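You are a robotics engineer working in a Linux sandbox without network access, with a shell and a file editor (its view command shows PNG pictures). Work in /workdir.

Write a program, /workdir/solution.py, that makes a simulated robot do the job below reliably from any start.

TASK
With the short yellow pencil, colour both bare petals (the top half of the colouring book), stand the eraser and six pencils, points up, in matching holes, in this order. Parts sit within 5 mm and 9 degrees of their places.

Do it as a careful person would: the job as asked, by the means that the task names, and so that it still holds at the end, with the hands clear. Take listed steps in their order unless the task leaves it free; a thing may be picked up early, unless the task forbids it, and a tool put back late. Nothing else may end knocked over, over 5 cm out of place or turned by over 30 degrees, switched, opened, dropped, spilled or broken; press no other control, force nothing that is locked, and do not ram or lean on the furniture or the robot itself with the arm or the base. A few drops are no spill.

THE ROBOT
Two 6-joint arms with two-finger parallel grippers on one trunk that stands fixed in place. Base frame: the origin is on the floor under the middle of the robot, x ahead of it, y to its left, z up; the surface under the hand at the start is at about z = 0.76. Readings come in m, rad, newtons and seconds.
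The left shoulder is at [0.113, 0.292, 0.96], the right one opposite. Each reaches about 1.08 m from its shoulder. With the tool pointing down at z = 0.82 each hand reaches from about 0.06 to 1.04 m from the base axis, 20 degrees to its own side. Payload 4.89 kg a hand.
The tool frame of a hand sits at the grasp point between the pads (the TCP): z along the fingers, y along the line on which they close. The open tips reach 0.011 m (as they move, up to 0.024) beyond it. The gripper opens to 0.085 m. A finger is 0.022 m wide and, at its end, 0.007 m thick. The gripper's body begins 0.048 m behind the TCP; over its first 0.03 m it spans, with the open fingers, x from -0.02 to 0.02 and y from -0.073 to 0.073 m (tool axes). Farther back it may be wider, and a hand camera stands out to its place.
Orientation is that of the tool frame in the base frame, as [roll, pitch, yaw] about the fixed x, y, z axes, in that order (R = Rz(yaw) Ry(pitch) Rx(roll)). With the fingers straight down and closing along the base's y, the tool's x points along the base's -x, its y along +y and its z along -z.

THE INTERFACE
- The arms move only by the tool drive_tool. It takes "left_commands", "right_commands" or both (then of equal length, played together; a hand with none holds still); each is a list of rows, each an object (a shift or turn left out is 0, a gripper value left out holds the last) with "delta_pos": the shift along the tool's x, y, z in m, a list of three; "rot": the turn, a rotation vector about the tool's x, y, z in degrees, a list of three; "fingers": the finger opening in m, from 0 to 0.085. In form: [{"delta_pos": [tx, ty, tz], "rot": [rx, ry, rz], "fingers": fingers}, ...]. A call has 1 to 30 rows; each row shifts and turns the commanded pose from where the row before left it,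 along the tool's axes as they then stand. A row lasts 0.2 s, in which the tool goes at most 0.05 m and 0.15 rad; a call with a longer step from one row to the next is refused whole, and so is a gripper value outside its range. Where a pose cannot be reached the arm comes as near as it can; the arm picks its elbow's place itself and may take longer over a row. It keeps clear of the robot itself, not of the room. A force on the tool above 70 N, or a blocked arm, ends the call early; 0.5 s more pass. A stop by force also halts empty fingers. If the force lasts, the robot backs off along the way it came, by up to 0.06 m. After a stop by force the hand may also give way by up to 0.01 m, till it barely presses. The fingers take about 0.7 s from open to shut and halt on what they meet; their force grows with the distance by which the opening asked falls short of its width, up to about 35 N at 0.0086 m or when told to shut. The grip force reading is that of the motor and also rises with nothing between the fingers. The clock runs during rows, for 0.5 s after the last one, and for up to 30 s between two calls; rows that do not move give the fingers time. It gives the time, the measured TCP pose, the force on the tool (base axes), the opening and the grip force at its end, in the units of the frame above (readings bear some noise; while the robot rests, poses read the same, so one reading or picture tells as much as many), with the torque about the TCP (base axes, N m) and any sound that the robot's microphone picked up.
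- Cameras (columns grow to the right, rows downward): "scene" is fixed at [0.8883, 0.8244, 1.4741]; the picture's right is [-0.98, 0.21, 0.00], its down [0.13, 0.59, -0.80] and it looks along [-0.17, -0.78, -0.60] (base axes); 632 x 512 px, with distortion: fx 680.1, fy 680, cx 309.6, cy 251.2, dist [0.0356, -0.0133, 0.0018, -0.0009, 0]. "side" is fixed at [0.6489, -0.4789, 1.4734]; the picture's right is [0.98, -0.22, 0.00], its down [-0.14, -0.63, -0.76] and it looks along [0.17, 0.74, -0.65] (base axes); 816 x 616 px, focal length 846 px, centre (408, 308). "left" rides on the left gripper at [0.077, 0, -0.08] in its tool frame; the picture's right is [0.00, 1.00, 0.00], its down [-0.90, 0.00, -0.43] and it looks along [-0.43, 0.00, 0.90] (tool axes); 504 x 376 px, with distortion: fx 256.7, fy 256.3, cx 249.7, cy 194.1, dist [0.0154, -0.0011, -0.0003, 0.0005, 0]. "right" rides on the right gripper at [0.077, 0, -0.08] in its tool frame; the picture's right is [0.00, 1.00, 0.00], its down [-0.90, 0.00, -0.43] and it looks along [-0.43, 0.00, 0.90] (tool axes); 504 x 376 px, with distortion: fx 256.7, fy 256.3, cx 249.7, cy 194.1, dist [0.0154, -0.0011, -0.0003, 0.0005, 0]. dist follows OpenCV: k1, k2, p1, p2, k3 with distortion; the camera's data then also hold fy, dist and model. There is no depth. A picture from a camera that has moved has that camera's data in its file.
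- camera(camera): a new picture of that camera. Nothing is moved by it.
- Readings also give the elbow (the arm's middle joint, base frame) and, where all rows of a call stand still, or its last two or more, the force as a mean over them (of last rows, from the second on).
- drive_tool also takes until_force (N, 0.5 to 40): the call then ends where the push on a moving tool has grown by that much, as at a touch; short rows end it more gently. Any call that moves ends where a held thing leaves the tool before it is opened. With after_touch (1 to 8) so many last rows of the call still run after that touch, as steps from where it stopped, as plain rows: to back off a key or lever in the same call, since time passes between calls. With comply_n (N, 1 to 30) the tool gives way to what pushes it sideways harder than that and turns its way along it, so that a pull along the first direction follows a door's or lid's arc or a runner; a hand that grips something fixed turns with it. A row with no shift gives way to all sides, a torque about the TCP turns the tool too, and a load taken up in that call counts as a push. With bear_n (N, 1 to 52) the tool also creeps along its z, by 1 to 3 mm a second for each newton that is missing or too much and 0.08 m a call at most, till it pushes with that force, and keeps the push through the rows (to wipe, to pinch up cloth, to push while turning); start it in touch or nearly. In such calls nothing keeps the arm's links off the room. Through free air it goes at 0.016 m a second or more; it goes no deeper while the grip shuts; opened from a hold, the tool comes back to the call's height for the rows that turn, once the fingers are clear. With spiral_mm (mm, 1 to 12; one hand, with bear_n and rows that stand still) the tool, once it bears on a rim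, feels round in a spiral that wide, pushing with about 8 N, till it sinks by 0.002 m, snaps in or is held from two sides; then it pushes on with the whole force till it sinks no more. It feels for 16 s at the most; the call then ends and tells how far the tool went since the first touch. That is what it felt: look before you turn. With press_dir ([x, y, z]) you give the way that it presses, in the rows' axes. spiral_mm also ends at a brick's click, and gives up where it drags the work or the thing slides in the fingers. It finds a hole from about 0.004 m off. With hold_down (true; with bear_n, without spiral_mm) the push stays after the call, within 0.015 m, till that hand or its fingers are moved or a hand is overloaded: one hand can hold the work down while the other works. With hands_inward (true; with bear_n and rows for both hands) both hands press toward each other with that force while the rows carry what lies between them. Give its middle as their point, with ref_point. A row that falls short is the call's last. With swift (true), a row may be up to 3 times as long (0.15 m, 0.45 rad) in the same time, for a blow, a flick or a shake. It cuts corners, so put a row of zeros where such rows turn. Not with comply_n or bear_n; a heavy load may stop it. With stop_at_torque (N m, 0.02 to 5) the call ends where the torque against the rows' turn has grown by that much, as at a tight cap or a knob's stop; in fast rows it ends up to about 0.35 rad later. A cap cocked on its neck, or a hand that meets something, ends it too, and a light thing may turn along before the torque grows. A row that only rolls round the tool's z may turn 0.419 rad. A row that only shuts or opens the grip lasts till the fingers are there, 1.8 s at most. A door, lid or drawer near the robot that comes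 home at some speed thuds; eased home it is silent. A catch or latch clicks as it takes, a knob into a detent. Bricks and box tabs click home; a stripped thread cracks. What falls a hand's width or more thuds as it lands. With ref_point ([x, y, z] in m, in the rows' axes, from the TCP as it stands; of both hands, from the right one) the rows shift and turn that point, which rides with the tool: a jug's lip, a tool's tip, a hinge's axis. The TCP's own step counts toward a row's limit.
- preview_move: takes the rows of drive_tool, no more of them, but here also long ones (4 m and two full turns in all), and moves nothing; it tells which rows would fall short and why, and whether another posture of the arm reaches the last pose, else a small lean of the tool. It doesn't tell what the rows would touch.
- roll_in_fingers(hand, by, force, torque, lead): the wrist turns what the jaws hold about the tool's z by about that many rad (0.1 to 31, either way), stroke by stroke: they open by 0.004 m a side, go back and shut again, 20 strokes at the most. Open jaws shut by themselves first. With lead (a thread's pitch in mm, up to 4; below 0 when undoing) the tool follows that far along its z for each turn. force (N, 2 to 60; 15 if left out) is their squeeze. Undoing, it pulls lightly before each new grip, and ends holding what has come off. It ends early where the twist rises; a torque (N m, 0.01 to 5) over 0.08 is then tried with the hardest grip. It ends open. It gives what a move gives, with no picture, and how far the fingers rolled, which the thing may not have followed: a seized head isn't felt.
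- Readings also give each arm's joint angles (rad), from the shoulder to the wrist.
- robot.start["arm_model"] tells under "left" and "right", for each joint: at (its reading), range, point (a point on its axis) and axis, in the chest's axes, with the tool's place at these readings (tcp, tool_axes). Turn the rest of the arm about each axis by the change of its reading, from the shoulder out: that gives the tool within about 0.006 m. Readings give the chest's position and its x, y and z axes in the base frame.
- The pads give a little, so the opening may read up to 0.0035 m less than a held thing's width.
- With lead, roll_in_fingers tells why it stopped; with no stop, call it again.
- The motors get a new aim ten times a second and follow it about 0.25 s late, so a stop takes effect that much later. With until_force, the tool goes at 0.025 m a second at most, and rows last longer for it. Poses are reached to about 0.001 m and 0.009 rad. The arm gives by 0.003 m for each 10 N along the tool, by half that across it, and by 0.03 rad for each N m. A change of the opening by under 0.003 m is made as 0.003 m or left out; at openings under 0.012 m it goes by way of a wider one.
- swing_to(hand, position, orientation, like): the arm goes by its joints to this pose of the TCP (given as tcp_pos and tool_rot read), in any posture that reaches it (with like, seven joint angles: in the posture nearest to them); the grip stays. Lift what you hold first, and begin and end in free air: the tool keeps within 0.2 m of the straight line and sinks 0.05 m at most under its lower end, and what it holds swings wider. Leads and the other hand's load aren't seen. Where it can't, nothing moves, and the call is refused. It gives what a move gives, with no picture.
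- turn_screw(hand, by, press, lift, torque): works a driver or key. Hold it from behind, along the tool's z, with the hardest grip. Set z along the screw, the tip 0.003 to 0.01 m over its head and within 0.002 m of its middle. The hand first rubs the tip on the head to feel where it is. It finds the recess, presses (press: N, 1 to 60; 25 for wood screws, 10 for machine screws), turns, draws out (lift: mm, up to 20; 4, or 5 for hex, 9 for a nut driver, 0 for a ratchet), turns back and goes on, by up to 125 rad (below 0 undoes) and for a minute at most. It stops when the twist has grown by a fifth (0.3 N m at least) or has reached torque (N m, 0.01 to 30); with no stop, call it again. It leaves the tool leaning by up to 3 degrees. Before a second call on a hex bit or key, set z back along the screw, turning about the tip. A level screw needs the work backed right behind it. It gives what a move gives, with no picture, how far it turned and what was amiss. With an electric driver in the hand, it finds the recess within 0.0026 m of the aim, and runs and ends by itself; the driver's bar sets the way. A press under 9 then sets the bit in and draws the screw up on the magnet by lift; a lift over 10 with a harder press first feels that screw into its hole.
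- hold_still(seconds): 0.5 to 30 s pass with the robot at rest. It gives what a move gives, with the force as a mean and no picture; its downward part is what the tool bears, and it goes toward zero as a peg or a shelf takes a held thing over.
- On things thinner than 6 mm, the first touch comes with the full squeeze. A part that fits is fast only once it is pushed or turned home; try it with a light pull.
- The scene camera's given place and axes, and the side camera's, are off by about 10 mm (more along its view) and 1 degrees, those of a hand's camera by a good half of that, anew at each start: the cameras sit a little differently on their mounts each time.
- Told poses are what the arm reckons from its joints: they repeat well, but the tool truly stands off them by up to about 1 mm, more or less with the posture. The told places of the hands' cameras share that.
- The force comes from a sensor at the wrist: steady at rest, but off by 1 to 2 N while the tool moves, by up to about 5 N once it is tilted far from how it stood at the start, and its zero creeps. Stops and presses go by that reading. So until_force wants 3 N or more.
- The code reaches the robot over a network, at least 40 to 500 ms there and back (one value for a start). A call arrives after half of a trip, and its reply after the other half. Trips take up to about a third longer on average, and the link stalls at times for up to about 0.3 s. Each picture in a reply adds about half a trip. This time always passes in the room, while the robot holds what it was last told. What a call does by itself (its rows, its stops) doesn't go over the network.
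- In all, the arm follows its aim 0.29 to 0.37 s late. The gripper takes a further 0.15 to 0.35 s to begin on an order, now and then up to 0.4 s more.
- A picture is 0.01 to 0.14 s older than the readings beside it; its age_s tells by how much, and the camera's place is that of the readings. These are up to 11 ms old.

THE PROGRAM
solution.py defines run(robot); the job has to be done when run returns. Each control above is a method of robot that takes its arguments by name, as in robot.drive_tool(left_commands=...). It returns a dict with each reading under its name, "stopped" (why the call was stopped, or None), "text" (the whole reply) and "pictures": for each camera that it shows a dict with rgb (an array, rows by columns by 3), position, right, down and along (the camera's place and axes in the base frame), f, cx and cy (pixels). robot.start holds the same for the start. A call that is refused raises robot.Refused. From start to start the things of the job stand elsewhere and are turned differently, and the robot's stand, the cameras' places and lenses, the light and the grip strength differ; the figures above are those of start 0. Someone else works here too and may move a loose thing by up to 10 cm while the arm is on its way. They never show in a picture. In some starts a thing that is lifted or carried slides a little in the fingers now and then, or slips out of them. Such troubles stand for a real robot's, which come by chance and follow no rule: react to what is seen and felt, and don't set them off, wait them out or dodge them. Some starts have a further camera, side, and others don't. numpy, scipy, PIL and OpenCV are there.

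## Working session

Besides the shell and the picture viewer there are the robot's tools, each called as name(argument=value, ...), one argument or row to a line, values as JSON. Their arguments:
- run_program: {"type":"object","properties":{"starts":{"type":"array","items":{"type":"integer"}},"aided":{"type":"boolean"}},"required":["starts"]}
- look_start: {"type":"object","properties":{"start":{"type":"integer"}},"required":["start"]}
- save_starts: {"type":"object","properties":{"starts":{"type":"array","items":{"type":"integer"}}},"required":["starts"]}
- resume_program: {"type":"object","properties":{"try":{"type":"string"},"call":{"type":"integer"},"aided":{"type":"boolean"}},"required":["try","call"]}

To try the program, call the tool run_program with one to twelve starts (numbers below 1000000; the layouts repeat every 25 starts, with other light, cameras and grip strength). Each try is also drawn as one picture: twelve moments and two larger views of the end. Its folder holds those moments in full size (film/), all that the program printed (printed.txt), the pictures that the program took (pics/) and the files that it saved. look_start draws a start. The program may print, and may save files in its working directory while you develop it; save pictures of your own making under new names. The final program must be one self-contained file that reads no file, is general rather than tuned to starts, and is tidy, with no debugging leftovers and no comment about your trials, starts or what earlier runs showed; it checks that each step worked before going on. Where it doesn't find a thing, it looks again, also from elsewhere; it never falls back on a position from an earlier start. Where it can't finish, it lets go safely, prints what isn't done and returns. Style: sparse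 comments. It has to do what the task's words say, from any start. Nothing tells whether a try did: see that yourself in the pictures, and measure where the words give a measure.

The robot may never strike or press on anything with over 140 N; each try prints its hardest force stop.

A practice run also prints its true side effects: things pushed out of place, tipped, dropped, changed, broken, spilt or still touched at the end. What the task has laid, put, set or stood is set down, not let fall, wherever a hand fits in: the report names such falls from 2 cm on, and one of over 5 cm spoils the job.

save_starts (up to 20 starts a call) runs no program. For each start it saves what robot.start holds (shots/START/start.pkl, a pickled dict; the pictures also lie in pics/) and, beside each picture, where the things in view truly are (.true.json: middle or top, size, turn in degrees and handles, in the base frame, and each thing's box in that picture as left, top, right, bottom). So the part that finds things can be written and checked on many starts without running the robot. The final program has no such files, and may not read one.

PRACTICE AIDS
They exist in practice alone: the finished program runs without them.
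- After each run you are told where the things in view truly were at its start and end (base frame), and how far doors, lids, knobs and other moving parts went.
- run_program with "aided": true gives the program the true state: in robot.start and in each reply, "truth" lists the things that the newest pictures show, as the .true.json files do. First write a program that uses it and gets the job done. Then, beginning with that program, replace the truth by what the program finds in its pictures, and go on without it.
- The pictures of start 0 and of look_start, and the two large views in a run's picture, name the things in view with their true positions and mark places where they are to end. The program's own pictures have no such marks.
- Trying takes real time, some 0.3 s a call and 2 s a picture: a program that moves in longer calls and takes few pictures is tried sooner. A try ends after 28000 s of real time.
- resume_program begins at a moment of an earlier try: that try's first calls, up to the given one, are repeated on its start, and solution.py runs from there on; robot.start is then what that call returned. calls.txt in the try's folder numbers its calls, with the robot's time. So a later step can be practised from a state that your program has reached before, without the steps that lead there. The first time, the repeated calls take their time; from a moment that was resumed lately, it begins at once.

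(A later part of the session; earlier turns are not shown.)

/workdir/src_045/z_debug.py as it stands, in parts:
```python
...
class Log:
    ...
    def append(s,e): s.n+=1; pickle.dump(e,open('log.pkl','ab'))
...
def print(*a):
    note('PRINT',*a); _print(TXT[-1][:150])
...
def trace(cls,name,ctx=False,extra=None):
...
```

run_program(
  starts=[121,122,123,132,136,138,147,128],
)

```text
start 121: the program ran to its end; ended at 1641 s after 1000 calls; force stops 0; side effects: none; picture: runs/049_start121/film.png
truly, at the start (base frame, m): short yellow pencil middle [0.735, 0.036, 0.768], turned 120.0 degrees; top half of the colouring book middle [0.846, -0.081, 0.764], turned to -0.0 degrees (shut 0.0, open 178.0); white eraser middle [0.859, 0.142, 0.766], turned -90.0 degrees; short red pencil middle [0.691, 0.149, 0.763], turned -56.0 degrees; short green pencil middle [0.786, 0.101, 0.763], turned -6.0 degrees; short blue pencil middle [0.782, 0.178, 0.763], turned 2.0 degrees; short grey pencil middle [0.779, 0.216, 0.763], turned -18.0 degrees; worn orange pencil middle [0.654, 0.063, 0.763], turned 164.0 degrees; pencil tin lid middle [0.773, 0.34, 0.778], turned to -0.0 degrees (shut 0.0, open 112.0); blue pencil tin middle [0.775, 0.34, 0.768], turned -90.0 degrees; rubber stamp middle [0.76, 0.54, 0.798], turned -82.0 degrees; colouring book middle [0.844, -0.064, 0.761], turned -90.0 degrees; pearl hair pin middle [0.743, -0.302, 0.763], turned -20.0 degrees; pearl hair pin middle [0.832, -0.211, 0.763], turned -90.0 degrees; red fabric rose middle [0.882, -0.239, 0.783], turned -90.0 degrees; white fabric blossom middle [0.842, -0.281, 0.769], turned -90.0 degrees
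truly, at the end (base frame, m): short yellow pencil middle [0.961, 0.196, 0.814], turned 175.0 degrees; top half of the colouring book middle [0.847, -0.082, 0.764], turned to -0.0 degrees (shut 0.0, open 178.0); white eraser middle [0.962, 0.072, 0.801], turned -109.0 degrees; short red pencil middle [0.962, 0.175, 0.814], turned 86.0 degrees; short green pencil middle [0.962, 0.156, 0.814], turned 26.0 degrees; short blue pencil middle [0.962, 0.136, 0.814], turned 111.0 degrees; short grey pencil middle [0.961, 0.116, 0.814], turned 88.0 degrees; worn orange pencil middle [0.962, 0.097, 0.808], turned -138.0 degrees; rubber stamp middle [0.76, 0.54, 0.798], turned -82.0 degrees; electric pencil sharpener middle [0.765, -0.43, 0.812], turned -90.0 degrees; pearl hair pin middle [0.743, -0.302, 0.763], turned -20.0 degrees
truly, parts that move: top half of the colouring book turns from 0 (shut) to 178 (open) degrees: -0 at the start, -0 to -0 on the way, -0 at the end; pencil tin lid turns from 0 (shut) to 112 (open) degrees: -0 at the start, -0 to -0 on the way, -0 at the end; sharpener switch slides from 0 (shut) to 16 (open) mm: 0 at the start, 0 to 0 on the way, 0 at the end; shavings drawer slides from 0 (shut) to 42 (open) mm: 0 at the start, 0 to 0 on the way, 0 at the end; ink pad lid turns from 0 (shut) to 112 (open) degrees: -0 at the start, -0 to -0 on the way, -0 at the end
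t826 PRINT stow: the orange pencil did not go into its hole
t1004 PRINT stow: missed the grey pencil
t1385 PRINT stow: the green pencil did not go into its hole
t1641 PRINT Done.

start 122: the program ran to its end; ended at 1587 s after 846 calls; force stops 0; side effects: none; picture: runs/049_start122/film.png
truly, at the start (base frame, m): short yellow pencil middle [0.715, 0.078, 0.768], turned -157.0 degrees; top half of the colouring book middle [0.746, -0.031, 0.764], turned to -0.0 degrees (shut 0.0, open 178.0); white eraser middle [0.754, 0.148, 0.766], turned 75.0 degrees; short red pencil middle [0.663, 0.2, 0.763], turned 2.0 degrees; short green pencil middle [0.64, 0.159, 0.763], turned 4.0 degrees; short blue pencil middle [0.782, 0.219, 0.763], turned -30.0 degrees; short grey pencil middle [0.54, 0.153, 0.763], turned 59.0 degrees; worn orange pencil middle [0.673, 0.247, 0.763], turned -152.0 degrees; pencil tin lid middle [0.673, 0.39, 0.778], turned to -0.0 degrees (shut 0.0, open 112.0); colouring book middle [0.744, -0.013, 0.761], turned -90.0 degrees; pearl hair pin middle [0.732, -0.16, 0.763], turned -90.0 degrees; blue pencil tin middle [0.675, 0.39, 0.768], turned -90.0 degrees; red fabric rose middle [0.782, -0.189, 0.783], turned -90.0 degrees; pearl hair pin middle [0.643, -0.252, 0.763], turned -20.0 degrees; rubber stamp middle [0.66, 0.59, 0.798], turned -82.0 degrees; white fabric blossom middle [0.742, -0.231, 0.769], turned -90.0 degrees
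truly, at the end (base frame, m): short yellow pencil middle [0.862, 0.247, 0.814], turned -125.0 degrees; top half of the colouring book middle [0.747, -0.031, 0.764], turned to -0.0 degrees (shut 0.0, open 178.0); white eraser middle [0.861, 0.123, 0.801], turned -110.0 degrees; short red pencil middle [0.862, 0.227, 0.814], turned 104.0 degrees; short green pencil middle [0.862, 0.207, 0.814], turned 89.0 degrees; short blue pencil middle [0.862, 0.187, 0.814], turned 51.0 degrees; short grey pencil middle [0.862, 0.166, 0.814], turned 76.0 degrees; worn orange pencil middle [0.863, 0.146, 0.808], turned -40.0 degrees; rubber stamp middle [0.66, 0.59, 0.798], turned -82.0 degrees; sharpener switch middle [0.692, -0.372, 0.87], slid to 0.0 (shut 0.0, open 0.016); electric pencil sharpener middle [0.665, -0.38, 0.812], turned -90.0 degrees; shavings drawer middle [0.647, -0.38, 0.784], slid to 0.0 (shut 0.0, open 0.042); pencil tin lid middle [0.673, 0.39, 0.778], turned to -0.0 degrees (shut 0.0, open 112.0); blue pencil tin middle [0.675, 0.39, 0.768], turned -90.0 degrees; plywood plaque middle [0.66, -0.695, 0.762], turned -84.0 degrees; pearl hair pin middle [0.643, -0.252, 0.763], turned -20.0 degrees
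truly, parts that move: top half of the colouring book turns from 0 (shut) to 178 (open) degrees: -0 at the start, -0 to -0 on the way, -0 at the end; pencil tin lid turns from 0 (shut) to 112 (open) degrees: -0 at the start, -0 to -0 on the way, -0 at the end; sharpener switch slides from 0 (shut) to 16 (open) mm: 0 at the start, 0 to 0 on the way, 0 at the end; shavings drawer slides from 0 (shut) to 42 (open) mm: 0 at the start, 0 to 0 on the way, 0 at the end; ink pad lid turns from 0 (shut) to 112 (open) degrees: -0 at the start, -0 to -0 on the way, -0 at the end
t256 PRINT colour: the pencil has shifted in the fingers
t327 PRINT colour: the pencil has shifted in the fingers
t340 PRINT unload: the yellow pencil slipped from the fingers
t542 PRINT colour: the pencil has shifted in the fingers
t918 PRINT stow: the eraser does not stand in its hole
t989 PRINT stow: the orange pencil slipped from the fingers
t1587 PRINT Done.

start 123: the program ran to its end; ended at 1237 s after 646 calls; force stops 0; side effects: none; picture: runs/049_start123/film.png
truly, at the start (base frame, m): short yellow pencil middle [0.812, 0.143, 0.763], turned -178.0 degrees; top half of the colouring book middle [0.846, -0.131, 0.764], turned to -0.0 degrees (shut 0.0, open 178.0); white eraser middle [0.884, 0.085, 0.766], turned -18.0 degrees; short red pencil middle [0.746, 0.102, 0.763], turned 5.0 degrees; short green pencil middle [0.782, 0.051, 0.763], turned -14.0 degrees; short blue pencil middle [0.869, 0.23, 0.763], turned 94.0 degrees; short grey pencil middle [0.636, 0.02, 0.763], turned -92.0 degrees; worn orange pencil middle [0.858, 0.01, 0.763], turned -172.0 degrees; rubber stamp middle [0.76, 0.49, 0.798], turned -82.0 degrees; pencil tin lid middle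 [0.773, 0.29, 0.778], turned to -0.0 degrees (shut 0.0, open 112.0); blue pencil tin middle [0.775, 0.29, 0.768], turned -90.0 degrees; colouring book middle [0.844, -0.114, 0.761], turned -90.0 degrees; pearl hair pin middle [0.832, -0.261, 0.763], turned -90.0 degrees; pearl hair pin middle [0.743, -0.352, 0.763], turned -20.0 degrees; red fabric rose middle [0.882, -0.289, 0.783], turned -90.0 degrees; white fabric blossom middle [0.842, -0.331, 0.769], turned -90.0 degrees
truly, at the end (base frame, m): short yellow pencil middle [0.962, 0.146, 0.814], turned -148.0 degrees; top half of the colouring book middle [0.847, -0.131, 0.764], turned to -0.0 degrees (shut 0.0, open 178.0); white eraser middle [0.962, 0.023, 0.801], turned -103.0 degrees; short red pencil middle [0.961, 0.126, 0.814], turned 73.0 degrees; short green pencil middle [0.962, 0.106, 0.814], turned 93.0 degrees; short blue pencil middle [0.962, 0.086, 0.814], turned 90.0 degrees; short grey pencil middle [0.962, 0.066, 0.814], turned 73.0 degrees; worn orange pencil middle [0.962, 0.046, 0.808], turned 157.0 degrees; shavings drawer middle [0.747, -0.48, 0.784], slid to 0.0 (shut 0.0, open 0.042); electric pencil sharpener middle [0.765, -0.48, 0.812], turned -90.0 degrees; sharpener switch middle [0.792, -0.472, 0.87], slid to 0.0 (shut 0.0, open 0.016); rubber stamp middle [0.76, 0.49, 0.798], turned -82.0 degrees; pearl hair pin middle [0.743, -0.352, 0.763], turned -20.0 degrees
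truly, parts that move: top half of the colouring book turns from 0 (shut) to 178 (open) degrees: -0 at the start, -0 to -0 on the way, -0 at the end; pencil tin lid turns from 0 (shut) to 112 (open) degrees: -0 at the start, -0 to -0 on the way, -0 at the end; sharpener switch slides from 0 (shut) to 16 (open) mm: 0 at the start, 0 to 0 on the way, 0 at the end; shavings drawer slides from 0 (shut) to 42 (open) mm: 0 at the start, 0 to 0 on the way, 0 at the end; ink pad lid turns from 0 (shut) to 112 (open) degrees: -0 at the start, -0 to -0 on the way, -0 at the end
t1237 PRINT Done.

start 132: the program ran to its end; ended at 1354 s after 742 calls; force stops 0; side effects: none; picture: runs/049_start132/film.png
truly, at the start (base frame, m): short yellow pencil middle [0.738, 0.028, 0.768], turned -40.0 degrees; top half of the colouring book middle [0.746, -0.031, 0.764], turned to -0.0 degrees (shut 0.0, open 178.0); white eraser middle [0.806, 0.197, 0.766], turned 99.0 degrees; short red pencil middle [0.744, 0.16, 0.763], turned -82.0 degrees; short green pencil middle [0.67, 0.17, 0.763], turned -8.0 degrees; short blue pencil middle [0.573, 0.233, 0.763], turned -68.0 degrees; short grey pencil middle [0.671, 0.226, 0.763], turned 8.0 degrees; worn orange pencil middle [0.577, 0.127, 0.763], turned 120.0 degrees; rubber stamp middle [0.66, 0.59, 0.798], turned -82.0 degrees; pencil tin lid middle [0.673, 0.39, 0.778], turned to -0.0 degrees (shut 0.0, open 112.0); blue pencil tin middle [0.675, 0.39, 0.768], turned -90.0 degrees; pearl hair pin middle [0.732, -0.161, 0.763], turned -90.0 degrees; colouring book middle [0.744, -0.014, 0.761], turned -90.0 degrees; pearl hair pin middle [0.643, -0.252, 0.763], turned -20.0 degrees; red fabric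 rose middle [0.782, -0.189, 0.783], turned -90.0 degrees; white fabric blossom middle [0.742, -0.231, 0.769], turned -90.0 degrees
truly, at the end (base frame, m): short yellow pencil middle [0.862, 0.246, 0.814], turned 55.0 degrees; top half of the colouring book middle [0.746, -0.03, 0.764], turned to -0.0 degrees (shut 0.0, open 178.0); white eraser middle [0.863, 0.122, 0.801], turned -75.0 degrees; short red pencil middle [0.862, 0.226, 0.814], turned 46.0 degrees; short green pencil middle [0.862, 0.205, 0.814], turned 82.0 degrees; short blue pencil middle [0.862, 0.185, 0.814], turned 97.0 degrees; short grey pencil middle [0.862, 0.166, 0.814], turned 90.0 degrees; worn orange pencil middle [0.861, 0.146, 0.808], turned -175.0 degrees; rubber stamp middle [0.66, 0.59, 0.798], turned -82.0 degrees; sharpener switch middle [0.692, -0.372, 0.87], slid to 0.0 (shut 0.0, open 0.016); electric pencil sharpener middle [0.665, -0.38, 0.812], turned -90.0 degrees; shavings drawer middle [0.647, -0.38, 0.784], slid to 0.0 (shut 0.0, open 0.042); pencil tin lid middle [0.673, 0.39, 0.778], turned to -0.0 degrees (shut 0.0, open 112.0); blue pencil tin middle [0.675, 0.39, 0.768], turned -90.0 degrees; plywood plaque middle [0.66, -0.695, 0.762], turned -84.0 degrees; pearl hair pin middle [0.643, -0.252, 0.763], turned -20.0 degrees
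truly, parts that move: top half of the colouring book turns from 0 (shut) to 178 (open) degrees: -0 at the start, -0 to -0 on the way, -0 at the end; pencil tin lid turns from 0 (shut) to 112 (open) degrees: -0 at the start, -0 to -0 on the way, -0 at the end; sharpener switch slides from 0 (shut) to 16 (open) mm: 0 at the start, 0 to 0 on the way, 0 at the end; shavings drawer slides from 0 (shut) to 42 (open) mm: 0 at the start, 0 to 0 on the way, 0 at the end; ink pad lid turns from 0 (shut) to 112 (open) degrees: -0 at the start, -0 to -0 on the way, -0 at the end
t152 PRINT colour: the yellow pencil slipped from the fingers
t618 PRINT stow: missed the eraser
t768 PRINT stow: the orange pencil slipped from the fingers
t1354 PRINT Done.

start 136: the program ran to its end; ended at 1141 s after 691 calls; force stops 0; side effects: none; picture: runs/049_start136/film.png
truly, at the start (base frame, m): short yellow pencil middle [0.56, 0.094, 0.763], turned 170.0 degrees; top half of the colouring book middle [0.76, -0.078, 0.764], turned to -0.0 degrees (shut 0.0, open 178.0); white eraser middle [0.55, 0.207, 0.766], turned 79.0 degrees; short red pencil middle [0.781, 0.15, 0.763], turned 53.0 degrees; short green pencil middle [0.766, 0.078, 0.763], turned 17.0 degrees; short blue pencil middle [0.646, 0.16, 0.763], turned 0.0 degrees; short grey pencil middle [0.658, 0.215, 0.763], turned -17.0 degrees; worn orange pencil middle [0.665, 0.12, 0.763], turned 24.0 degrees; pencil tin lid middle [0.673, 0.34, 0.778], turned to -0.0 degrees (shut 0.0, open 112.0); rubber stamp middle [0.66, 0.54, 0.798], turned -82.0 degrees; pearl hair pin middle [0.732, -0.211, 0.763], turned -90.0 degrees; blue pencil tin middle [0.675, 0.34, 0.768], turned -90.0 degrees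; pearl hair pin middle [0.643, -0.302, 0.763], turned -20.0 degrees; colouring book middle [0.758, -0.06, 0.761], turned -90.0 degrees; red fabric rose middle [0.782, -0.239, 0.783], turned -90.0 degrees; white fabric blossom middle [0.742, -0.281, 0.769], turned -90.0 degrees
truly, at the end (base frame, m): short yellow pencil middle [0.862, 0.195, 0.814], turned -125.0 degrees; top half of the colouring book middle [0.761, -0.078, 0.764], turned to -0.0 degrees (shut 0.0, open 178.0); white eraser middle [0.862, 0.072, 0.801], turned -105.0 degrees; short red pencil middle [0.861, 0.176, 0.814], turned 102.0 degrees; short green pencil middle [0.861, 0.156, 0.814], turned 93.0 degrees; short blue pencil middle [0.862, 0.135, 0.814], turned 85.0 degrees; short grey pencil middle [0.861, 0.116, 0.814], turned 90.0 degrees; worn orange pencil middle [0.862, 0.096, 0.808], turned 157.0 degrees; sharpener switch middle [0.692, -0.422, 0.87], slid to 0.0 (shut 0.0, open 0.016); rubber stamp middle [0.66, 0.54, 0.798], turned -82.0 degrees; electric pencil sharpener middle [0.665, -0.43, 0.812], turned -90.0 degrees; shavings drawer middle [0.647, -0.43, 0.784], slid to 0.0 (shut 0.0, open 0.042); pencil tin lid middle [0.673, 0.34, 0.778], turned to -0.0 degrees (shut 0.0, open 112.0); pearl hair pin middle [0.643, -0.302, 0.763], turned -20.0 degrees; blue pencil tin middle [0.675, 0.34, 0.768], turned -90.0 degrees; plywood plaque middle [0.66, -0.745, 0.762], turned -84.0 degrees
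truly, parts that move: top half of the colouring book turns from 0 (shut) to 178 (open) degrees: -0 at the start, -0 to -0 on the way, -0 at the end; pencil tin lid turns from 0 (shut) to 112 (open) degrees: -0 at the start, -0 to -0 on the way, -0 at the end; sharpener switch slides from 0 (shut) to 16 (open) mm: 0 at the start, 0 to 0 on the way, 0 at the end; shavings drawer slides from 0 (shut) to 42 (open) mm: 0 at the start, 0 to 0 on the way, 0 at the end; ink pad lid turns from 0 (shut) to 112 (open) degrees: -0 at the start, -0 to -0 on the way, -0 at the end
t170 PRINT colour: the pencil has shifted in the fingers
t1141 PRINT Done.

start 138: the program ran to its end; ended at 1397 s after 774 calls; force stops 0; side effects: none; picture: runs/049_start138/film.png
truly, at the start (base frame, m): short yellow pencil middle [0.716, -0.175, 0.768], turned 24.0 degrees; top half of the colouring book middle [0.746, -0.231, 0.764], turned to -0.0 degrees (shut 0.0, open 178.0); white eraser middle [0.559, -0.081, 0.766], turned -29.0 degrees; short red pencil middle [0.631, -0.028, 0.763], turned 98.0 degrees; short green pencil middle [0.578, 0.03, 0.763], turned 64.0 degrees; short blue pencil middle [0.579, -0.179, 0.763], turned -79.0 degrees; short grey pencil middle [0.744, -0.013, 0.763], turned -98.0 degrees; worn orange pencil middle [0.708, 0.068, 0.763], turned -23.0 degrees; pencil tin lid middle [0.673, 0.19, 0.778], turned to -0.0 degrees (shut 0.0, open 112.0); blue pencil tin middle [0.675, 0.19, 0.768], turned -90.0 degrees; rubber stamp middle [0.66, 0.39, 0.798], turned -82.0 degrees; colouring book middle [0.744, -0.214, 0.761], turned -90.0 degrees; pearl hair pin middle [0.732, -0.361, 0.763], turned -90.0 degrees; pearl hair pin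 middle [0.643, -0.452, 0.763], turned -20.0 degrees; red fabric rose middle [0.782, -0.389, 0.783], turned -90.0 degrees
truly, at the end (base frame, m): short yellow pencil middle [0.862, 0.045, 0.814], turned 115.0 degrees; top half of the colouring book middle [0.749, -0.233, 0.764], turned to -0.0 degrees (shut 0.0, open 178.0); white eraser middle [0.863, -0.078, 0.801], turned -74.0 degrees; short red pencil middle [0.862, 0.026, 0.814], turned 57.0 degrees; short green pencil middle [0.862, 0.005, 0.814], turned 42.0 degrees; short blue pencil middle [0.862, -0.015, 0.814], turned 83.0 degrees; short grey pencil middle [0.862, -0.035, 0.814], turned 25.0 degrees; worn orange pencil middle [0.862, -0.055, 0.808], turned 140.0 degrees; electric pencil sharpener middle [0.665, -0.58, 0.812], turned -90.0 degrees; shavings drawer middle [0.647, -0.58, 0.784], slid to 0.0 (shut 0.0, open 0.042); pearl hair pin middle [0.643, -0.452, 0.763], turned -20.0 degrees; rubber stamp middle [0.66, 0.39, 0.798], turned -82.0 degrees; pearl hair pin middle [0.732, -0.361, 0.763], turned -90.0 degrees; white fabric blossom middle [0.742, -0.431, 0.769], turned -90.0 degrees; red fabric rose middle [0.782, -0.389, 0.783], turned -90.0 degrees
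truly, parts that move: top half of the colouring book turns from 0 (shut) to 178 (open) degrees: -0 at the start, -0 to -0 on the way, -0 at the end; pencil tin lid turns from 0 (shut) to 112 (open) degrees: -0 at the start, -0 to -0 on the way, -0 at the end; shavings drawer slides from 0 (shut) to 42 (open) mm: 0 at the start, 0 to 0 on the way, 0 at the end; sharpener switch slides from 0 (shut) to 16 (open) mm: 0 at the start, 0 to 0 on the way, 0 at the end; ink pad lid turns from 0 (shut) to 112 (open) degrees: -0 at the start, -0 to -0 on the way, -0 at the end
t230 PRINT colour: the pencil has shifted in the fingers
t305 PRINT colour: the pencil has shifted in the fingers
t1397 PRINT Done.

start 147: the program ran to its end; ended at 1111 s after 666 calls; force stops 0; side effects: none; picture: runs/049_start147/film.png
truly, at the start (base frame, m): short yellow pencil middle [0.715, 0.078, 0.768], turned -157.0 degrees; top half of the colouring book middle [0.746, -0.031, 0.764], turned to -0.0 degrees (shut 0.0, open 178.0); white eraser middle [0.754, 0.148, 0.766], turned 75.0 degrees; short red pencil middle [0.663, 0.2, 0.763], turned 2.0 degrees; short green pencil middle [0.64, 0.159, 0.763], turned 4.0 degrees; short blue pencil middle [0.782, 0.219, 0.763], turned -30.0 degrees; short grey pencil middle [0.54, 0.153, 0.763], turned 59.0 degrees; worn orange pencil middle [0.673, 0.247, 0.763], turned -152.0 degrees; pencil tin lid middle [0.673, 0.39, 0.778], turned to -0.0 degrees (shut 0.0, open 112.0); blue pencil tin middle [0.675, 0.39, 0.768], turned -90.0 degrees; colouring book middle [0.744, -0.014, 0.761], turned -90.0 degrees; pearl hair pin middle [0.732, -0.161, 0.763], turned -90.0 degrees; rubber stamp middle [0.66, 0.59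, 0.798], turned -82.0 degrees; red fabric rose middle [0.782, -0.189, 0.783], turned -90.0 degrees; pearl hair pin middle [0.643, -0.252, 0.763], turned -20.0 degrees; white fabric blossom middle [0.742, -0.231, 0.769], turned -90.0 degrees
truly, at the end (base frame, m): short yellow pencil middle [0.862, 0.246, 0.814], turned -125.0 degrees; top half of the colouring book middle [0.746, -0.031, 0.764], turned to -0.0 degrees (shut 0.0, open 178.0); white eraser middle [0.863, 0.122, 0.801], turned -72.0 degrees; short red pencil middle [0.862, 0.226, 0.814], turned 76.0 degrees; short green pencil middle [0.862, 0.207, 0.814], turned 51.0 degrees; short blue pencil middle [0.862, 0.186, 0.814], turned 91.0 degrees; short grey pencil middle [0.862, 0.166, 0.814], turned 55.0 degrees; worn orange pencil middle [0.862, 0.146, 0.808], turned 148.0 degrees; rubber stamp middle [0.66, 0.59, 0.798], turned -82.0 degrees; sharpener switch middle [0.692, -0.372, 0.87], slid to 0.0 (shut 0.0, open 0.016); electric pencil sharpener middle [0.665, -0.38, 0.812], turned -90.0 degrees; shavings drawer middle [0.647, -0.38, 0.784], slid to 0.0 (shut 0.0, open 0.042); pencil tin lid middle [0.673, 0.39, 0.778], turned to -0.0 degrees (shut 0.0, open 112.0); blue pencil tin middle [0.675, 0.39, 0.768], turned -90.0 degrees; plywood plaque middle [0.66, -0.695, 0.762], turned -84.0 degrees; pearl hair pin middle [0.643, -0.252, 0.763], turned -20.0 degrees
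truly, parts that move: top half of the colouring book turns from 0 (shut) to 178 (open) degrees: -0 at the start, -0 to -0 on the way, -0 at the end; pencil tin lid turns from 0 (shut) to 112 (open) degrees: -0 at the start, -0 to -0 on the way, -0 at the end; sharpener switch slides from 0 (shut) to 16 (open) mm: 0 at the start, 0 to 0 on the way, 0 at the end; shavings drawer slides from 0 (shut) to 42 (open) mm: 0 at the start, 0 to 0 on the way, 0 at the end; ink pad lid turns from 0 (shut) to 112 (open) degrees: -0 at the start, -0 to -0 on the way, -0 at the end
t1111 PRINT Done.

start 128: the program ran to its end; ended at 1232 s after 722 calls; force stops 0; side effects: none; picture: runs/049_start128/film.png
truly, at the start (base frame, m): short yellow pencil middle [0.843, 0.011, 0.763], turned -93.0 degrees; top half of the colouring book middle [0.796, -0.181, 0.764], turned to -0.0 degrees (shut 0.0, open 178.0); white eraser middle [0.797, 0.11, 0.766], turned -120.0 degrees; short red pencil middle [0.706, 0.079, 0.763], turned 180.0 degrees; short green pencil middle [0.733, 0.007, 0.763], turned -148.0 degrees; short blue pencil middle [0.603, -0.097, 0.763], turned 151.0 degrees; short grey pencil middle [0.694, 0.114, 0.763], turned 0.0 degrees; worn orange pencil middle [0.548, 0.027, 0.763], turned -80.0 degrees; pencil tin lid middle [0.723, 0.24, 0.778], turned to -0.0 degrees (shut 0.0, open 112.0); pearl hair pin middle [0.782, -0.311, 0.763], turned -90.0 degrees; pearl hair pin middle [0.693, -0.402, 0.763], turned -20.0 degrees; blue pencil tin middle [0.725, 0.24, 0.768], turned -90.0 degrees; sharpener switch middle [0.742, -0.522, 0.87], slid to 0.0 (shut 0.0, open 0.016); red fabric rose middle [0.832, -0.339, 0.783], turned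 -90.0 degrees; colouring book middle [0.794, -0.164, 0.761], turned -90.0 degrees; white fabric blossom middle [0.792, -0.381, 0.769], turned -90.0 degrees
truly, at the end (base frame, m): short yellow pencil middle [0.912, 0.096, 0.814], turned -6.0 degrees; top half of the colouring book middle [0.796, -0.182, 0.764], turned to -0.0 degrees (shut 0.0, open 178.0); white eraser middle [0.913, -0.026, 0.801], turned -63.0 degrees; short red pencil middle [0.912, 0.077, 0.814], turned 37.0 degrees; short green pencil middle [0.912, 0.056, 0.814], turned 83.0 degrees; short blue pencil middle [0.912, 0.036, 0.814], turned 57.0 degrees; short grey pencil middle [0.912, 0.016, 0.814], turned 70.0 degrees; worn orange pencil middle [0.913, -0.004, 0.808], turned 168.0 degrees; sharpener switch middle [0.742, -0.522, 0.87], slid to 0.0 (shut 0.0, open 0.016); electric pencil sharpener middle [0.715, -0.53, 0.812], turned -90.0 degrees; shavings drawer middle [0.697, -0.53, 0.784], slid to 0.0 (shut 0.0, open 0.042); rubber stamp middle [0.71, 0.44, 0.798], turned -82.0 degrees; pearl hair pin middle [0.693, -0.402, 0.763], turned -20.0 degrees
truly, parts that move: top half of the colouring book turns from 0 (shut) to 178 (open) degrees: -0 at the start, -0 to -0 on the way, -0 at the end; pencil tin lid turns from 0 (shut) to 112 (open) degrees: -0 at the start, -0 to -0 on the way, -0 at the end; sharpener switch slides from 0 (shut) to 16 (open) mm: 0 at the start, 0 to 0 on the way, 0 at the end; shavings drawer slides from 0 (shut) to 42 (open) mm: 0 at the start, 0 to 0 on the way, 0 at the end; ink pad lid turns from 0 (shut) to 112 (open) degrees: -0 at the start, -0 to -0 on the way, -0 at the end
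t391 PRINT colour: the pencil has shifted in the fingers
t1134 PRINT stow: the yellow pencil slipped from the fingers
t1232 PRINT Done.
```

```bash
cd /workdir && cat petals.py && python petals.py 045 && cp v/a.png v/b.png && python petals.py 049; grep -n "PROBE\|PRINT\|track\|silh" runs/049_start121/trace.txt | awk -F't' '{print}' | sed 's/at \[.*PROBE/PROBE/' | cut -c1-150 | awk -F'[t ]' '($2>640 && $2<830)' | grep -v "^$" | head -70
```

```text
"""Last close picture of the flower in each try of a run, laid flat -> v/a.png"""
from dev import *
import sys
m=load(*ALL); ims=[]
for d in sorted(glob.glob(f'runs/{sys.argv[1]}_*'),key=lambda d:int(d.split('start')[1])):
    s=int(d.split('start')[1]); F=np.array(truth(s)['top half of the colouring book']['centre'])+[0.046,-0.037,0]; F[2]=0.7647
    last=None
    for f in sorted(glob.glob(d+'/pics/*_right.json'),key=lambda f:int(f.split('/')[-1].split('_')[0])):
        p=json.load(open(f))
        if np.linalg.norm(np.array(p['position'])-F)<0.19: last=dict(p,rgb=cv2.imread(f[:-5]+'.png')[:,:,::-1].copy())
    if last is None: continue
    cam=Cam(last)
    def flat(F,size,step):
        ch=m.Chart(F,(size,size),step); uv=cam.proj(ch.points.reshape(-1,3)).reshape(*ch.shape,2).astype(np.float32)
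        return ch,cv2.remap(last['rgb'],uv,None,cv2.INTER_CUBIC)
    ch,im=flat(F,0.1,0.0005); y=m.blur(m.ramp(m.yellowness(np.float32(im))-np.median(m.yellowness(np.float32(im))),0.15,0.35),18); F=ch.place(np.unravel_index(y.argmax(),y.shape))
    im=flat(F,0.054,0.00018)[1][::-1,::-1].copy(); cv2.putText(im,str(s),(4,18),0,0.6,(0,0,255),2); ims.append(im)
save('a',ims,5)
364:t660   silhouette orange [0.5738 0.2372 0.8007] [-0.0014  0.0014  1.    ] 0.0070 -> (1.4978,-0.0020) 
370:t677   feel left [-0.     -0.     -0.0409] 7 0.0050 -> False PROBE [-0.1 -0.3 34.8]
371:t677   track -> True (array([0.9602, 0.1334, 0.7991, 1.5621]), np.float64(0.56), array([0.7, 1. , 1. , 1. , 1. , 1. ], dtype=float32))
372:t677   silhouette orange [0.9593 0.0952 0.8344] [-0.0009  0.0006  1.    ] 0.0080 -> (1.0512,-0.0012) 
373:t681   feel left [-0.    -0.    -0.045] 3.5000 0.0013 -> True PROBE [ 0.4 -0.4  0.7]
374:t683   feel left [-0.   -0.   -0.02] 9 0.0008 -> True PROBE [ 0.1 -0.5  0.7]
375:t687   feel left [-0.    -0.    -0.045] 3.5000 0.0013 -> True PROBE [0.2 0.6 0.9]
376:t690   feel left [-0.   -0.   -0.02] 9 0.0008 -> True PROBE [-0.2  0.7  0.9]
377:t693   feel left [-0.    -0.    -0.045] 3.5000 0.0013 -> True PROBE [ 0.1 -1.   0.8]
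378:t695   feel left [-0.   -0.   -0.02] 9 0.0008 -> True PROBE [ 0.1 -1.   0.8]
379:t699   feel left [-0.    -0.    -0.045] 3.5000 0.0013 -> True PROBE [-1.   0.5  0.8]
380:t701   feel left [-0.   -0.   -0.02] 9 0.0008 -> True PROBE [-0.9  0.3  0.8]
381:t705   feel left [-0.    -0.    -0.045] 3.5000 0.0013 -> True PROBE [ 0.3 -0.2  1. ]
382:t707   feel left [-0.   -0.   -0.02] 9 0.0008 -> True PROBE [ 0.5 -0.2  0.9]
383:t711   feel left [-0.    -0.    -0.045] 3.5000 0.0013 -> True PROBE [ 0.1 -0.1  0.7]
384:t713   feel left [-0.   -0.   -0.02] 9 0.0008 -> True PROBE [-0.1 -0.1  0.8]
385:t717   feel left [-0.    -0.    -0.045] 3.5000 0.0013 -> True PROBE [-0.5 -0.7  0.6]
386:t719   feel left [-0.   -0.   -0.02] 9 0.0008 -> True PROBE [-0.9 -0.6  0.6]
387:t723   feel left [-0.    -0.    -0.045] 3.5000 0.0013 -> True PROBE [0.8 0.2 0.6]
388:t725   feel left [-0.   -0.   -0.02] 9 0.0008 -> True PROBE [0.5 0.2 0.6]
389:t727   track -> True (array([0.9607, 0.1331, 0.7991, 1.5622]), np.float64(0.61), array([0.8, 1. , 1. , 1. , 1. , 1. ], dtype=float32))
390:t727   silhouette orange [0.9606 0.0968 0.8345] [0.0012 0.001  1.    ] 0.0080 -> (1.0440,-0.0020) 
391:t731   feel left [-0.    -0.    -0.045] 3.5000 0.0013 -> True PROBE [0.7 1.5 0.7]
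392:t734   feel left [-0.   -0.   -0.02] 9 0.0008 -> True PROBE [0.8 1.5 0.7]
393:t737   feel left [-0.    -0.    -0.045] 3.5000 0.0013 -> True PROBE [1.3 0.3 0.6]
394:t740   feel left [-0.   -0.   -0.02] 9 0.0008 -> True PROBE [1.5 0.  0.5]
395:t743   feel left [-0.    -0.    -0.045] 3.5000 0.0013 -> True PROBE [ 1.  -1.   0.5]
396:t746   feel left [-0.   -0.   -0.02] 9 0.0008 -> True PROBE [ 1.4 -1.2  0.5]
397:t749   feel left [-0.    -0.    -0.045] 3.5000 0.0013 -> True PROBE [-0.2  1.5  0.7]
398:t751   feel left [-0.   -0.   -0.02] 9 0.0008 -> True PROBE [-0.6  1.5  0.6]
399:t755   feel left [-0.    -0.    -0.045] 3.5000 0.0013 -> True PROBE [1.1 0.7 0.5]
400:t758   feel left [-0.   -0.   -0.02] 9 0.0008 -> True PROBE [1.  1.  0.6]
401:t761   feel left [-0.    -0.    -0.045] 3.5000 0.0013 -> True PROBE [-0.1 -1.4  0.6]
402:t764   feel left [-0.   -0.   -0.02] 9 0.0008 -> True PROBE [-0.3 -1.4  0.6]
403:t767   feel left [-0.    -0.    -0.045] 3.5000 0.0013 -> True PROBE [-1.4 -0.2  0.8]
404:t769   feel left [-0.   -0.   -0.02] 9 0.0008 -> True PROBE [-1.7 -0.2  0.8]
405:t773   feel left [-0.    -0.    -0.045] 3.5000 0.0013 -> True PROBE [ 1.2 -0.3  0.5]
406:t775   feel left [-0.   -0.   -0.02] 9 0.0008 -> True PROBE [ 1.1 -0.3  0.5]
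407:t777   track -> True (array([0.9607, 0.1334, 0.7991, 1.5622]), np.float64(0.62), array([0.7, 1. , 1. , 1. , 1. , 1. ], dtype=float32))
408:t777   silhouette orange [0.9589 0.097  0.8347] [-0.0004  0.0017  1.    ] 0.0080 -> (1.0839,-0.0024) 
409:t782   feel left [-0.    -0.    -0.045] 3.5000 0.0013 -> True PROBE [-2.   0.5  0.6]
410:t784   feel left [-0.   -0.   -0.02] 9 0.0008 -> True PROBE [-2.   0.6  0.6]
411:t787   feel left [-0.    -0.    -0.045] 3.5000 0.0013 -> True PROBE [-0.9 -1.5  0.6]
412:t790   feel left [-0.   -0.   -0.02] 9 0.0008 -> True PROBE [-1.1 -1.4  0.6]
413:t793   feel left [-0.    -0.    -0.045] 3.5000 0.0013 -> True PROBE [ 0.7 -2.1  0.5]
414:t796   feel left [-0.   -0.   -0.02] 9 0.0008 -> True PROBE [ 0.4 -1.9  0.5]
415:t799   feel left [-0.    -0.    -0.045] 3.5000 0.0013 -> True PROBE [-1.1  0.6  0.8]
416:t801   feel left [-0.   -0.   -0.02] 9 0.0008 -> True PROBE [-1.5  0.8  0.8]
417:t805   feel left [-0.    -0.    -0.045] 3.5000 0.0013 -> True PROBE [1.9 1.  0.6]
418:t807   feel left [-0.   -0.   -0.02] 9 0.0008 -> True PROBE [2.1 0.8 0.5]
419:t811   feel left [-0.    -0.    -0.045] 3.5000 0.0013 -> True PROBE [0.4 1.3 0.5]
420:t813   feel left [-0.   -0.   -0.02] 9 0.0008 -> True PROBE [0.1 1.3 0.4]
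421:t817   feel left [-0.    -0.    -0.045] 3.5000 0.0013 -> True PROBE [ 2.4 -0.5  0.5]
422:t820   feel left [-0.   -0.   -0.02] 9 0.0008 -> True PROBE [ 2.2 -0.4  0.5]
423:t823   feel left [-0.    -0.    -0.045] 3.5000 0.0013 -> True PROBE [0.  2.5 0.5]
424:t825   feel left [-0.   -0.   -0.02] 9 0.0008 -> True PROBE [-0.1  2.4  0.5]
425:t826 PRINT stow: the orange pencil did not go into its hole
```

View /workdir/v/a.png

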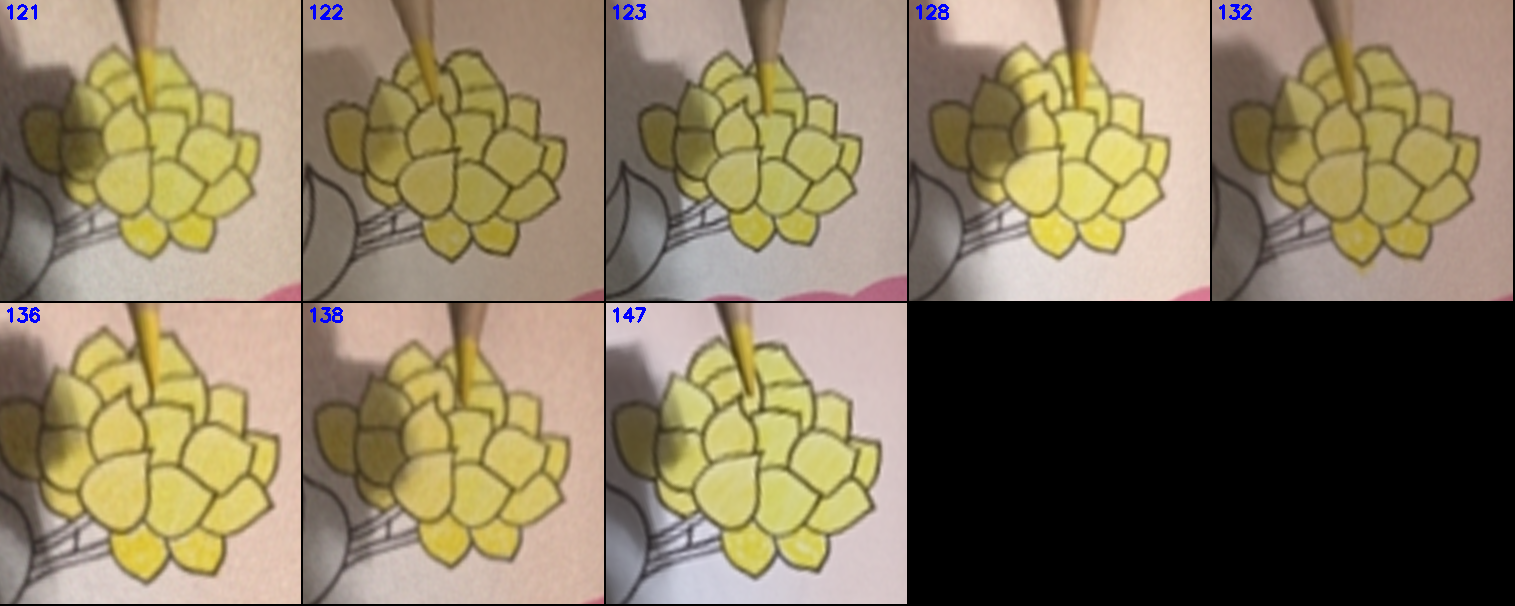

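View /workdir/v/b.png

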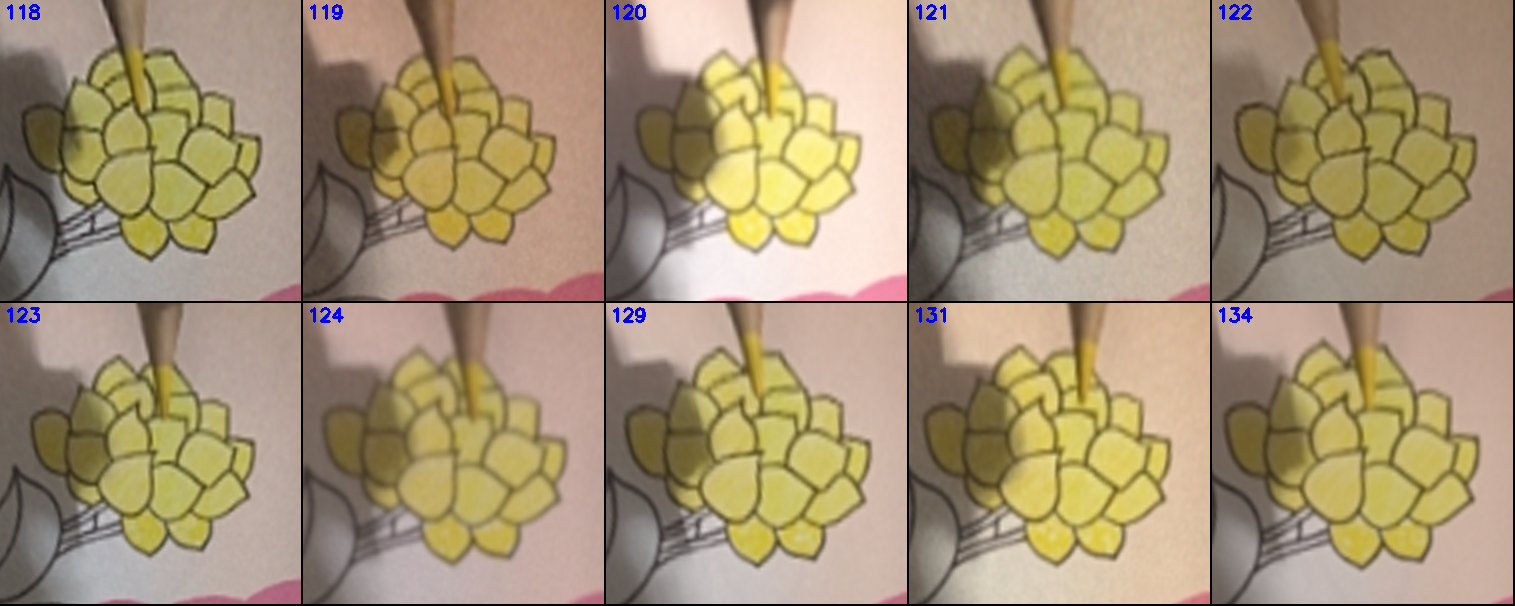

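```bash
cd /workdir && cat > t76.py <<'E'
import glob,re,sys
for d in sorted(glob.glob('runs/049_*')+glob.glob('runs/044_*')+glob.glob('runs/035_*')):
    out=[];cur=None
    for l in open(d+'/trace.txt'):
        if '> insert' in l: cur=[l.split()[-1][:3],0,None,None,0]; out.append(cur)
        if cur and 'PROBE' in l and ' 3.5000 ' in l: cur[1]+=1; cur[2]=[float(x) for x in l.split('PROBE [')[1].strip(']\n ').split()][:2]
        if cur and 'PRINT' in l and cur[3] is None and cur[4]==0: cur[3]='FAIL'
        if cur and '> pick' in l: cur[4]=1
    print(d[5:],' '.join(f"{c[0]}{c[1]}{'!' if c[3] else ''}({c[2][0]:.1f},{c[2][1]:.1f})" if c[2] else c[0]+'-' for c in out))
E
python t76.py; grep "track\|measure_mount" runs/049_start121/trace.txt | cut -c1-170 | sed 's/np.float64//; s/array//g' | cut -c1-130
```

```text
035_start100 sle1(0.6,1.5) ora1(0.1,0.2) gre1(-0.9,0.1) blu2(0.4,-0.1) gre1(0.2,-0.2) red1(0.1,-0.5) yel6!(-1.4,0.3)
035_start101 sle1(1.8,-0.1) ora1(1.0,-0.4) gre1(1.2,-1.3) blu1(1.1,-1.1) gre1(-0.1,-1.4) red1(0.2,-1.2) yel1!(0.5,-0.7)
035_start102 sle1(0.9,0.4) ora1(-0.2,-0.0) gre1(-0.1,-0.7) blu1(0.1,-0.3) gre1(-0.3,-0.2) red1(-0.7,-1.1) yel1!(-0.7,-1.2)
035_start103 sle1(0.0,0.5) ora1(0.4,0.3) gre1(1.0,0.4) blu1(0.1,-0.2) gre1(0.1,-0.3) red1(-0.2,-0.6) yel1!(-0.1,0.3)
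035_start105 sle1(1.3,-0.1) ora1(0.9,-0.2) gre1(0.3,-0.5) blu1(0.4,-0.7) gre1(-0.1,-0.4) red2(-0.0,-0.2) yel1!(-0.1,-0.6)
035_start56 sle4(1.4,0.2) ora1(1.0,-0.4) gre1(1.5,-0.4) blu1(0.8,-1.4) gre- red1(-0.5,-0.9) yel5(1.5,-0.9) gre1!(-0.4,-1.5)
035_start79 sle1(1.2,0.9) ora1(0.7,-0.0) gre1(0.6,-0.5) blu1(0.8,-0.1) gre1(0.4,-0.3) red1(-0.5,-0.1) yel1!(-0.3,-0.5)
035_start84 sle1(1.0,-1.0) ora1(1.1,-0.7) gre1(0.5,-0.8) blu1(1.2,0.2) gre1(0.4,-0.3) red1(0.7,-0.4) yel1!(0.5,-0.8)
044_start1005 sle2(0.8,0.4) ora1(0.7,-0.4) gre1(0.8,-0.4) blu24!(-2.1,0.6) blu1(0.1,0.1) gre1(0.2,0.4) red1(0.1,-0.4) yel1!(0.1,-0.7)
044_start1019 sle1(1.0,-1.3) ora1(1.5,-0.4) gre1(0.5,0.0) blu1(0.5,-0.5) gre1(0.8,-0.2) red1(0.4,-0.2) yel1!(0.7,-0.1)
044_start1050 sle1(1.1,-0.6) ora1(1.3,-0.5) gre- gre1(0.3,-0.7) blu1(0.2,-0.4) gre1(0.6,-0.6) red1(-0.5,-0.7) yel1!(0.6,-0.8)
044_start1057 sle1(0.3,-0.6) ora1(0.2,0.9) gre1(0.3,0.9) blu1(0.3,1.1) gre1(0.6,0.4) red1(0.3,0.9) yel1!(0.2,-0.0)
044_start115 sle1(1.2,0.5) ora1(0.5,-0.1) gre1(-0.3,-0.1) blu1(-0.1,-0.3) gre1(0.2,0.2) red1(0.8,0.1) yel1!(-0.1,-0.3)
044_start32 sle1(1.4,0.2) ora1(0.1,0.6) gre1(0.8,0.5) blu1(0.5,0.2) gre1(-0.4,0.2) red1(-0.2,-0.1) yel1!(0.2,-0.7)
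049_start121 sle7(2.3,-0.8) ora24!(0.0,2.5) ora16(2.5,-0.5) gre1(0.6,-0.2) blu1(1.2,-0.8) gre24!(0.2,2.5) gre1(0.4,-0.5) red1(0.8,-1.1) yel1!(0.6,-1.3)
049_start122 sle1!(-0.1,-0.3) ora1(0.0,-0.2) gre1(-0.1,-0.6) blu1(-0.5,-0.2) gre1(-0.5,0.5) red1(-0.8,0.5) yel1!(-0.3,-0.3)
049_start123 sle1(0.2,0.7) ora1(1.4,-0.2) gre1(0.9,-0.0) blu1(0.0,-0.5) gre1(0.4,-0.3) red1(-0.4,-0.2) yel1!(-0.7,-0.3)
049_start128 sle1(0.2,0.2) ora1(-0.0,0.0) gre1(-0.4,0.2) blu1(-0.3,0.3) gre1(-0.8,-0.0) red2(-0.4,-0.1) yel1!(-0.4,0.0)
049_start132 sle1(0.9,-1.0) ora1(0.3,-0.6) gre1(0.4,-0.6) blu1(0.2,-0.6) gre1(0.6,-0.6) red1(1.1,-0.6) yel1!(0.7,-0.3)
049_start136 sle2(0.5,-0.7) ora1(0.3,-0.7) gre2(-0.4,0.5) blu1(-0.4,-0.6) gre1(-0.2,0.2) red1(-0.4,-0.3) yel1!(0.1,-1.3)
049_start138 sle1(-0.4,-0.5) ora3(0.0,0.1) gre1(-0.1,-0.3) blu1(-0.2,-0.4) gre1(-0.3,-0.3) red3(0.2,0.2) yel2!(0.2,-0.1)
049_start147 sle1(1.6,-0.1) ora1(1.0,-0.3) gre2(0.1,-0.2) blu1(-0.4,-0.0) gre1(0.0,-0.5) red1(-0.6,-0.9) yel1!(-0.1,-0.4)
t27   measure_mount [ 0.8063 -0.0707  0.76  ] -> (0.1934,#) (10, ([-0.0007, -0.0016, -0.0027, -0.0042,  0.0016,  0.0081]))
t72   measure_mount [ 0.8063 -0.0707  0.76  ] -> (0.1969,#) (17, ([-0.0023, -0.001 ,  0.0004,  0.0026, -0.0002,  0.0054]))
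t552   track -> True (([0.9599, 0.1325, 0.7991, 1.5663]), (0.68), ([1., 1., 1., 1., 1., 1.], dtype=float32))
t677   track -> True (([0.9602, 0.1334, 0.7991, 1.5621]), (0.56), ([0.7, 1. , 1. , 1. , 1. , 1. ], dtype=float32))
t727   track -> True (([0.9607, 0.1331, 0.7991, 1.5622]), (0.61), ([0.8, 1. , 1. , 1. , 1. , 1. ], dtype=float32))
t777   track -> True (([0.9607, 0.1334, 0.7991, 1.5622]), (0.62), ([0.7, 1. , 1. , 1. , 1. , 1. ], dtype=float32))
t878   track -> True (([0.9604, 0.1333, 0.7991, 1.5621]), (0.57), ([0.8, 1. , 1. , 1. , 1. , 1. ], dtype=float32))
t928   track -> True (([0.9604, 0.133 , 0.7991, 1.563 ]), (0.61), ([0.8, 1. , 1. , 1. , 1. , 1. ], dtype=float32))
t1073   track -> True (([0.9605, 0.1334, 0.7991, 1.5646]), (0.6), ([0.7, 1. , 1. , 1. , 1. , 1. ], dtype=float32))
t1154   track -> True (([0.9602, 0.1334, 0.7991, 1.5652]), (0.54), ([0.8, 1. , 1. , 1. , 1. , 1. ], dtype=float32))
t1238   track -> True (([0.9599, 0.1338, 0.7991, 1.5724]), (0.57), ([0.6, 1. , 0.9, 1. , 1. , 1. ], dtype=float32))
t1287   track -> True (([0.9607, 0.1332, 0.7991, 1.5714]), (0.65), ([0.6, 1. , 0.8, 1. , 1. , 1. ], dtype=float32))
t1337   track -> True (([0.9603, 0.1332, 0.7991, 1.5714]), (0.56), ([0.4, 1. , 0.9, 1. , 1. , 1. ], dtype=float32))
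t1439   track -> True (([0.9603, 0.1335, 0.7991, 1.569 ]), (0.58), ([0.6, 1. , 0.9, 1. , 1. , 1. ], dtype=float32))
t1524   track -> True (([0.9602, 0.1337, 0.7991, 1.5674]), (0.55), ([0.6, 1. , 0.6, 0.7, 1. , 0.9], dtype=float32))
t1615   track -> True (([0.9602, 0.1337, 0.7991, 1.5716]), (0.53), ([0.4, 1. , 0.5, 0.6, 1. , 0.9], dtype=float32))
t1635   track -> True (([0.9601, 0.1326, 0.7991, 1.569 ]), (0.56), ([0.4, 1. , 0.6, 0.6, 0.9, 0.8], dtype=float32))
```

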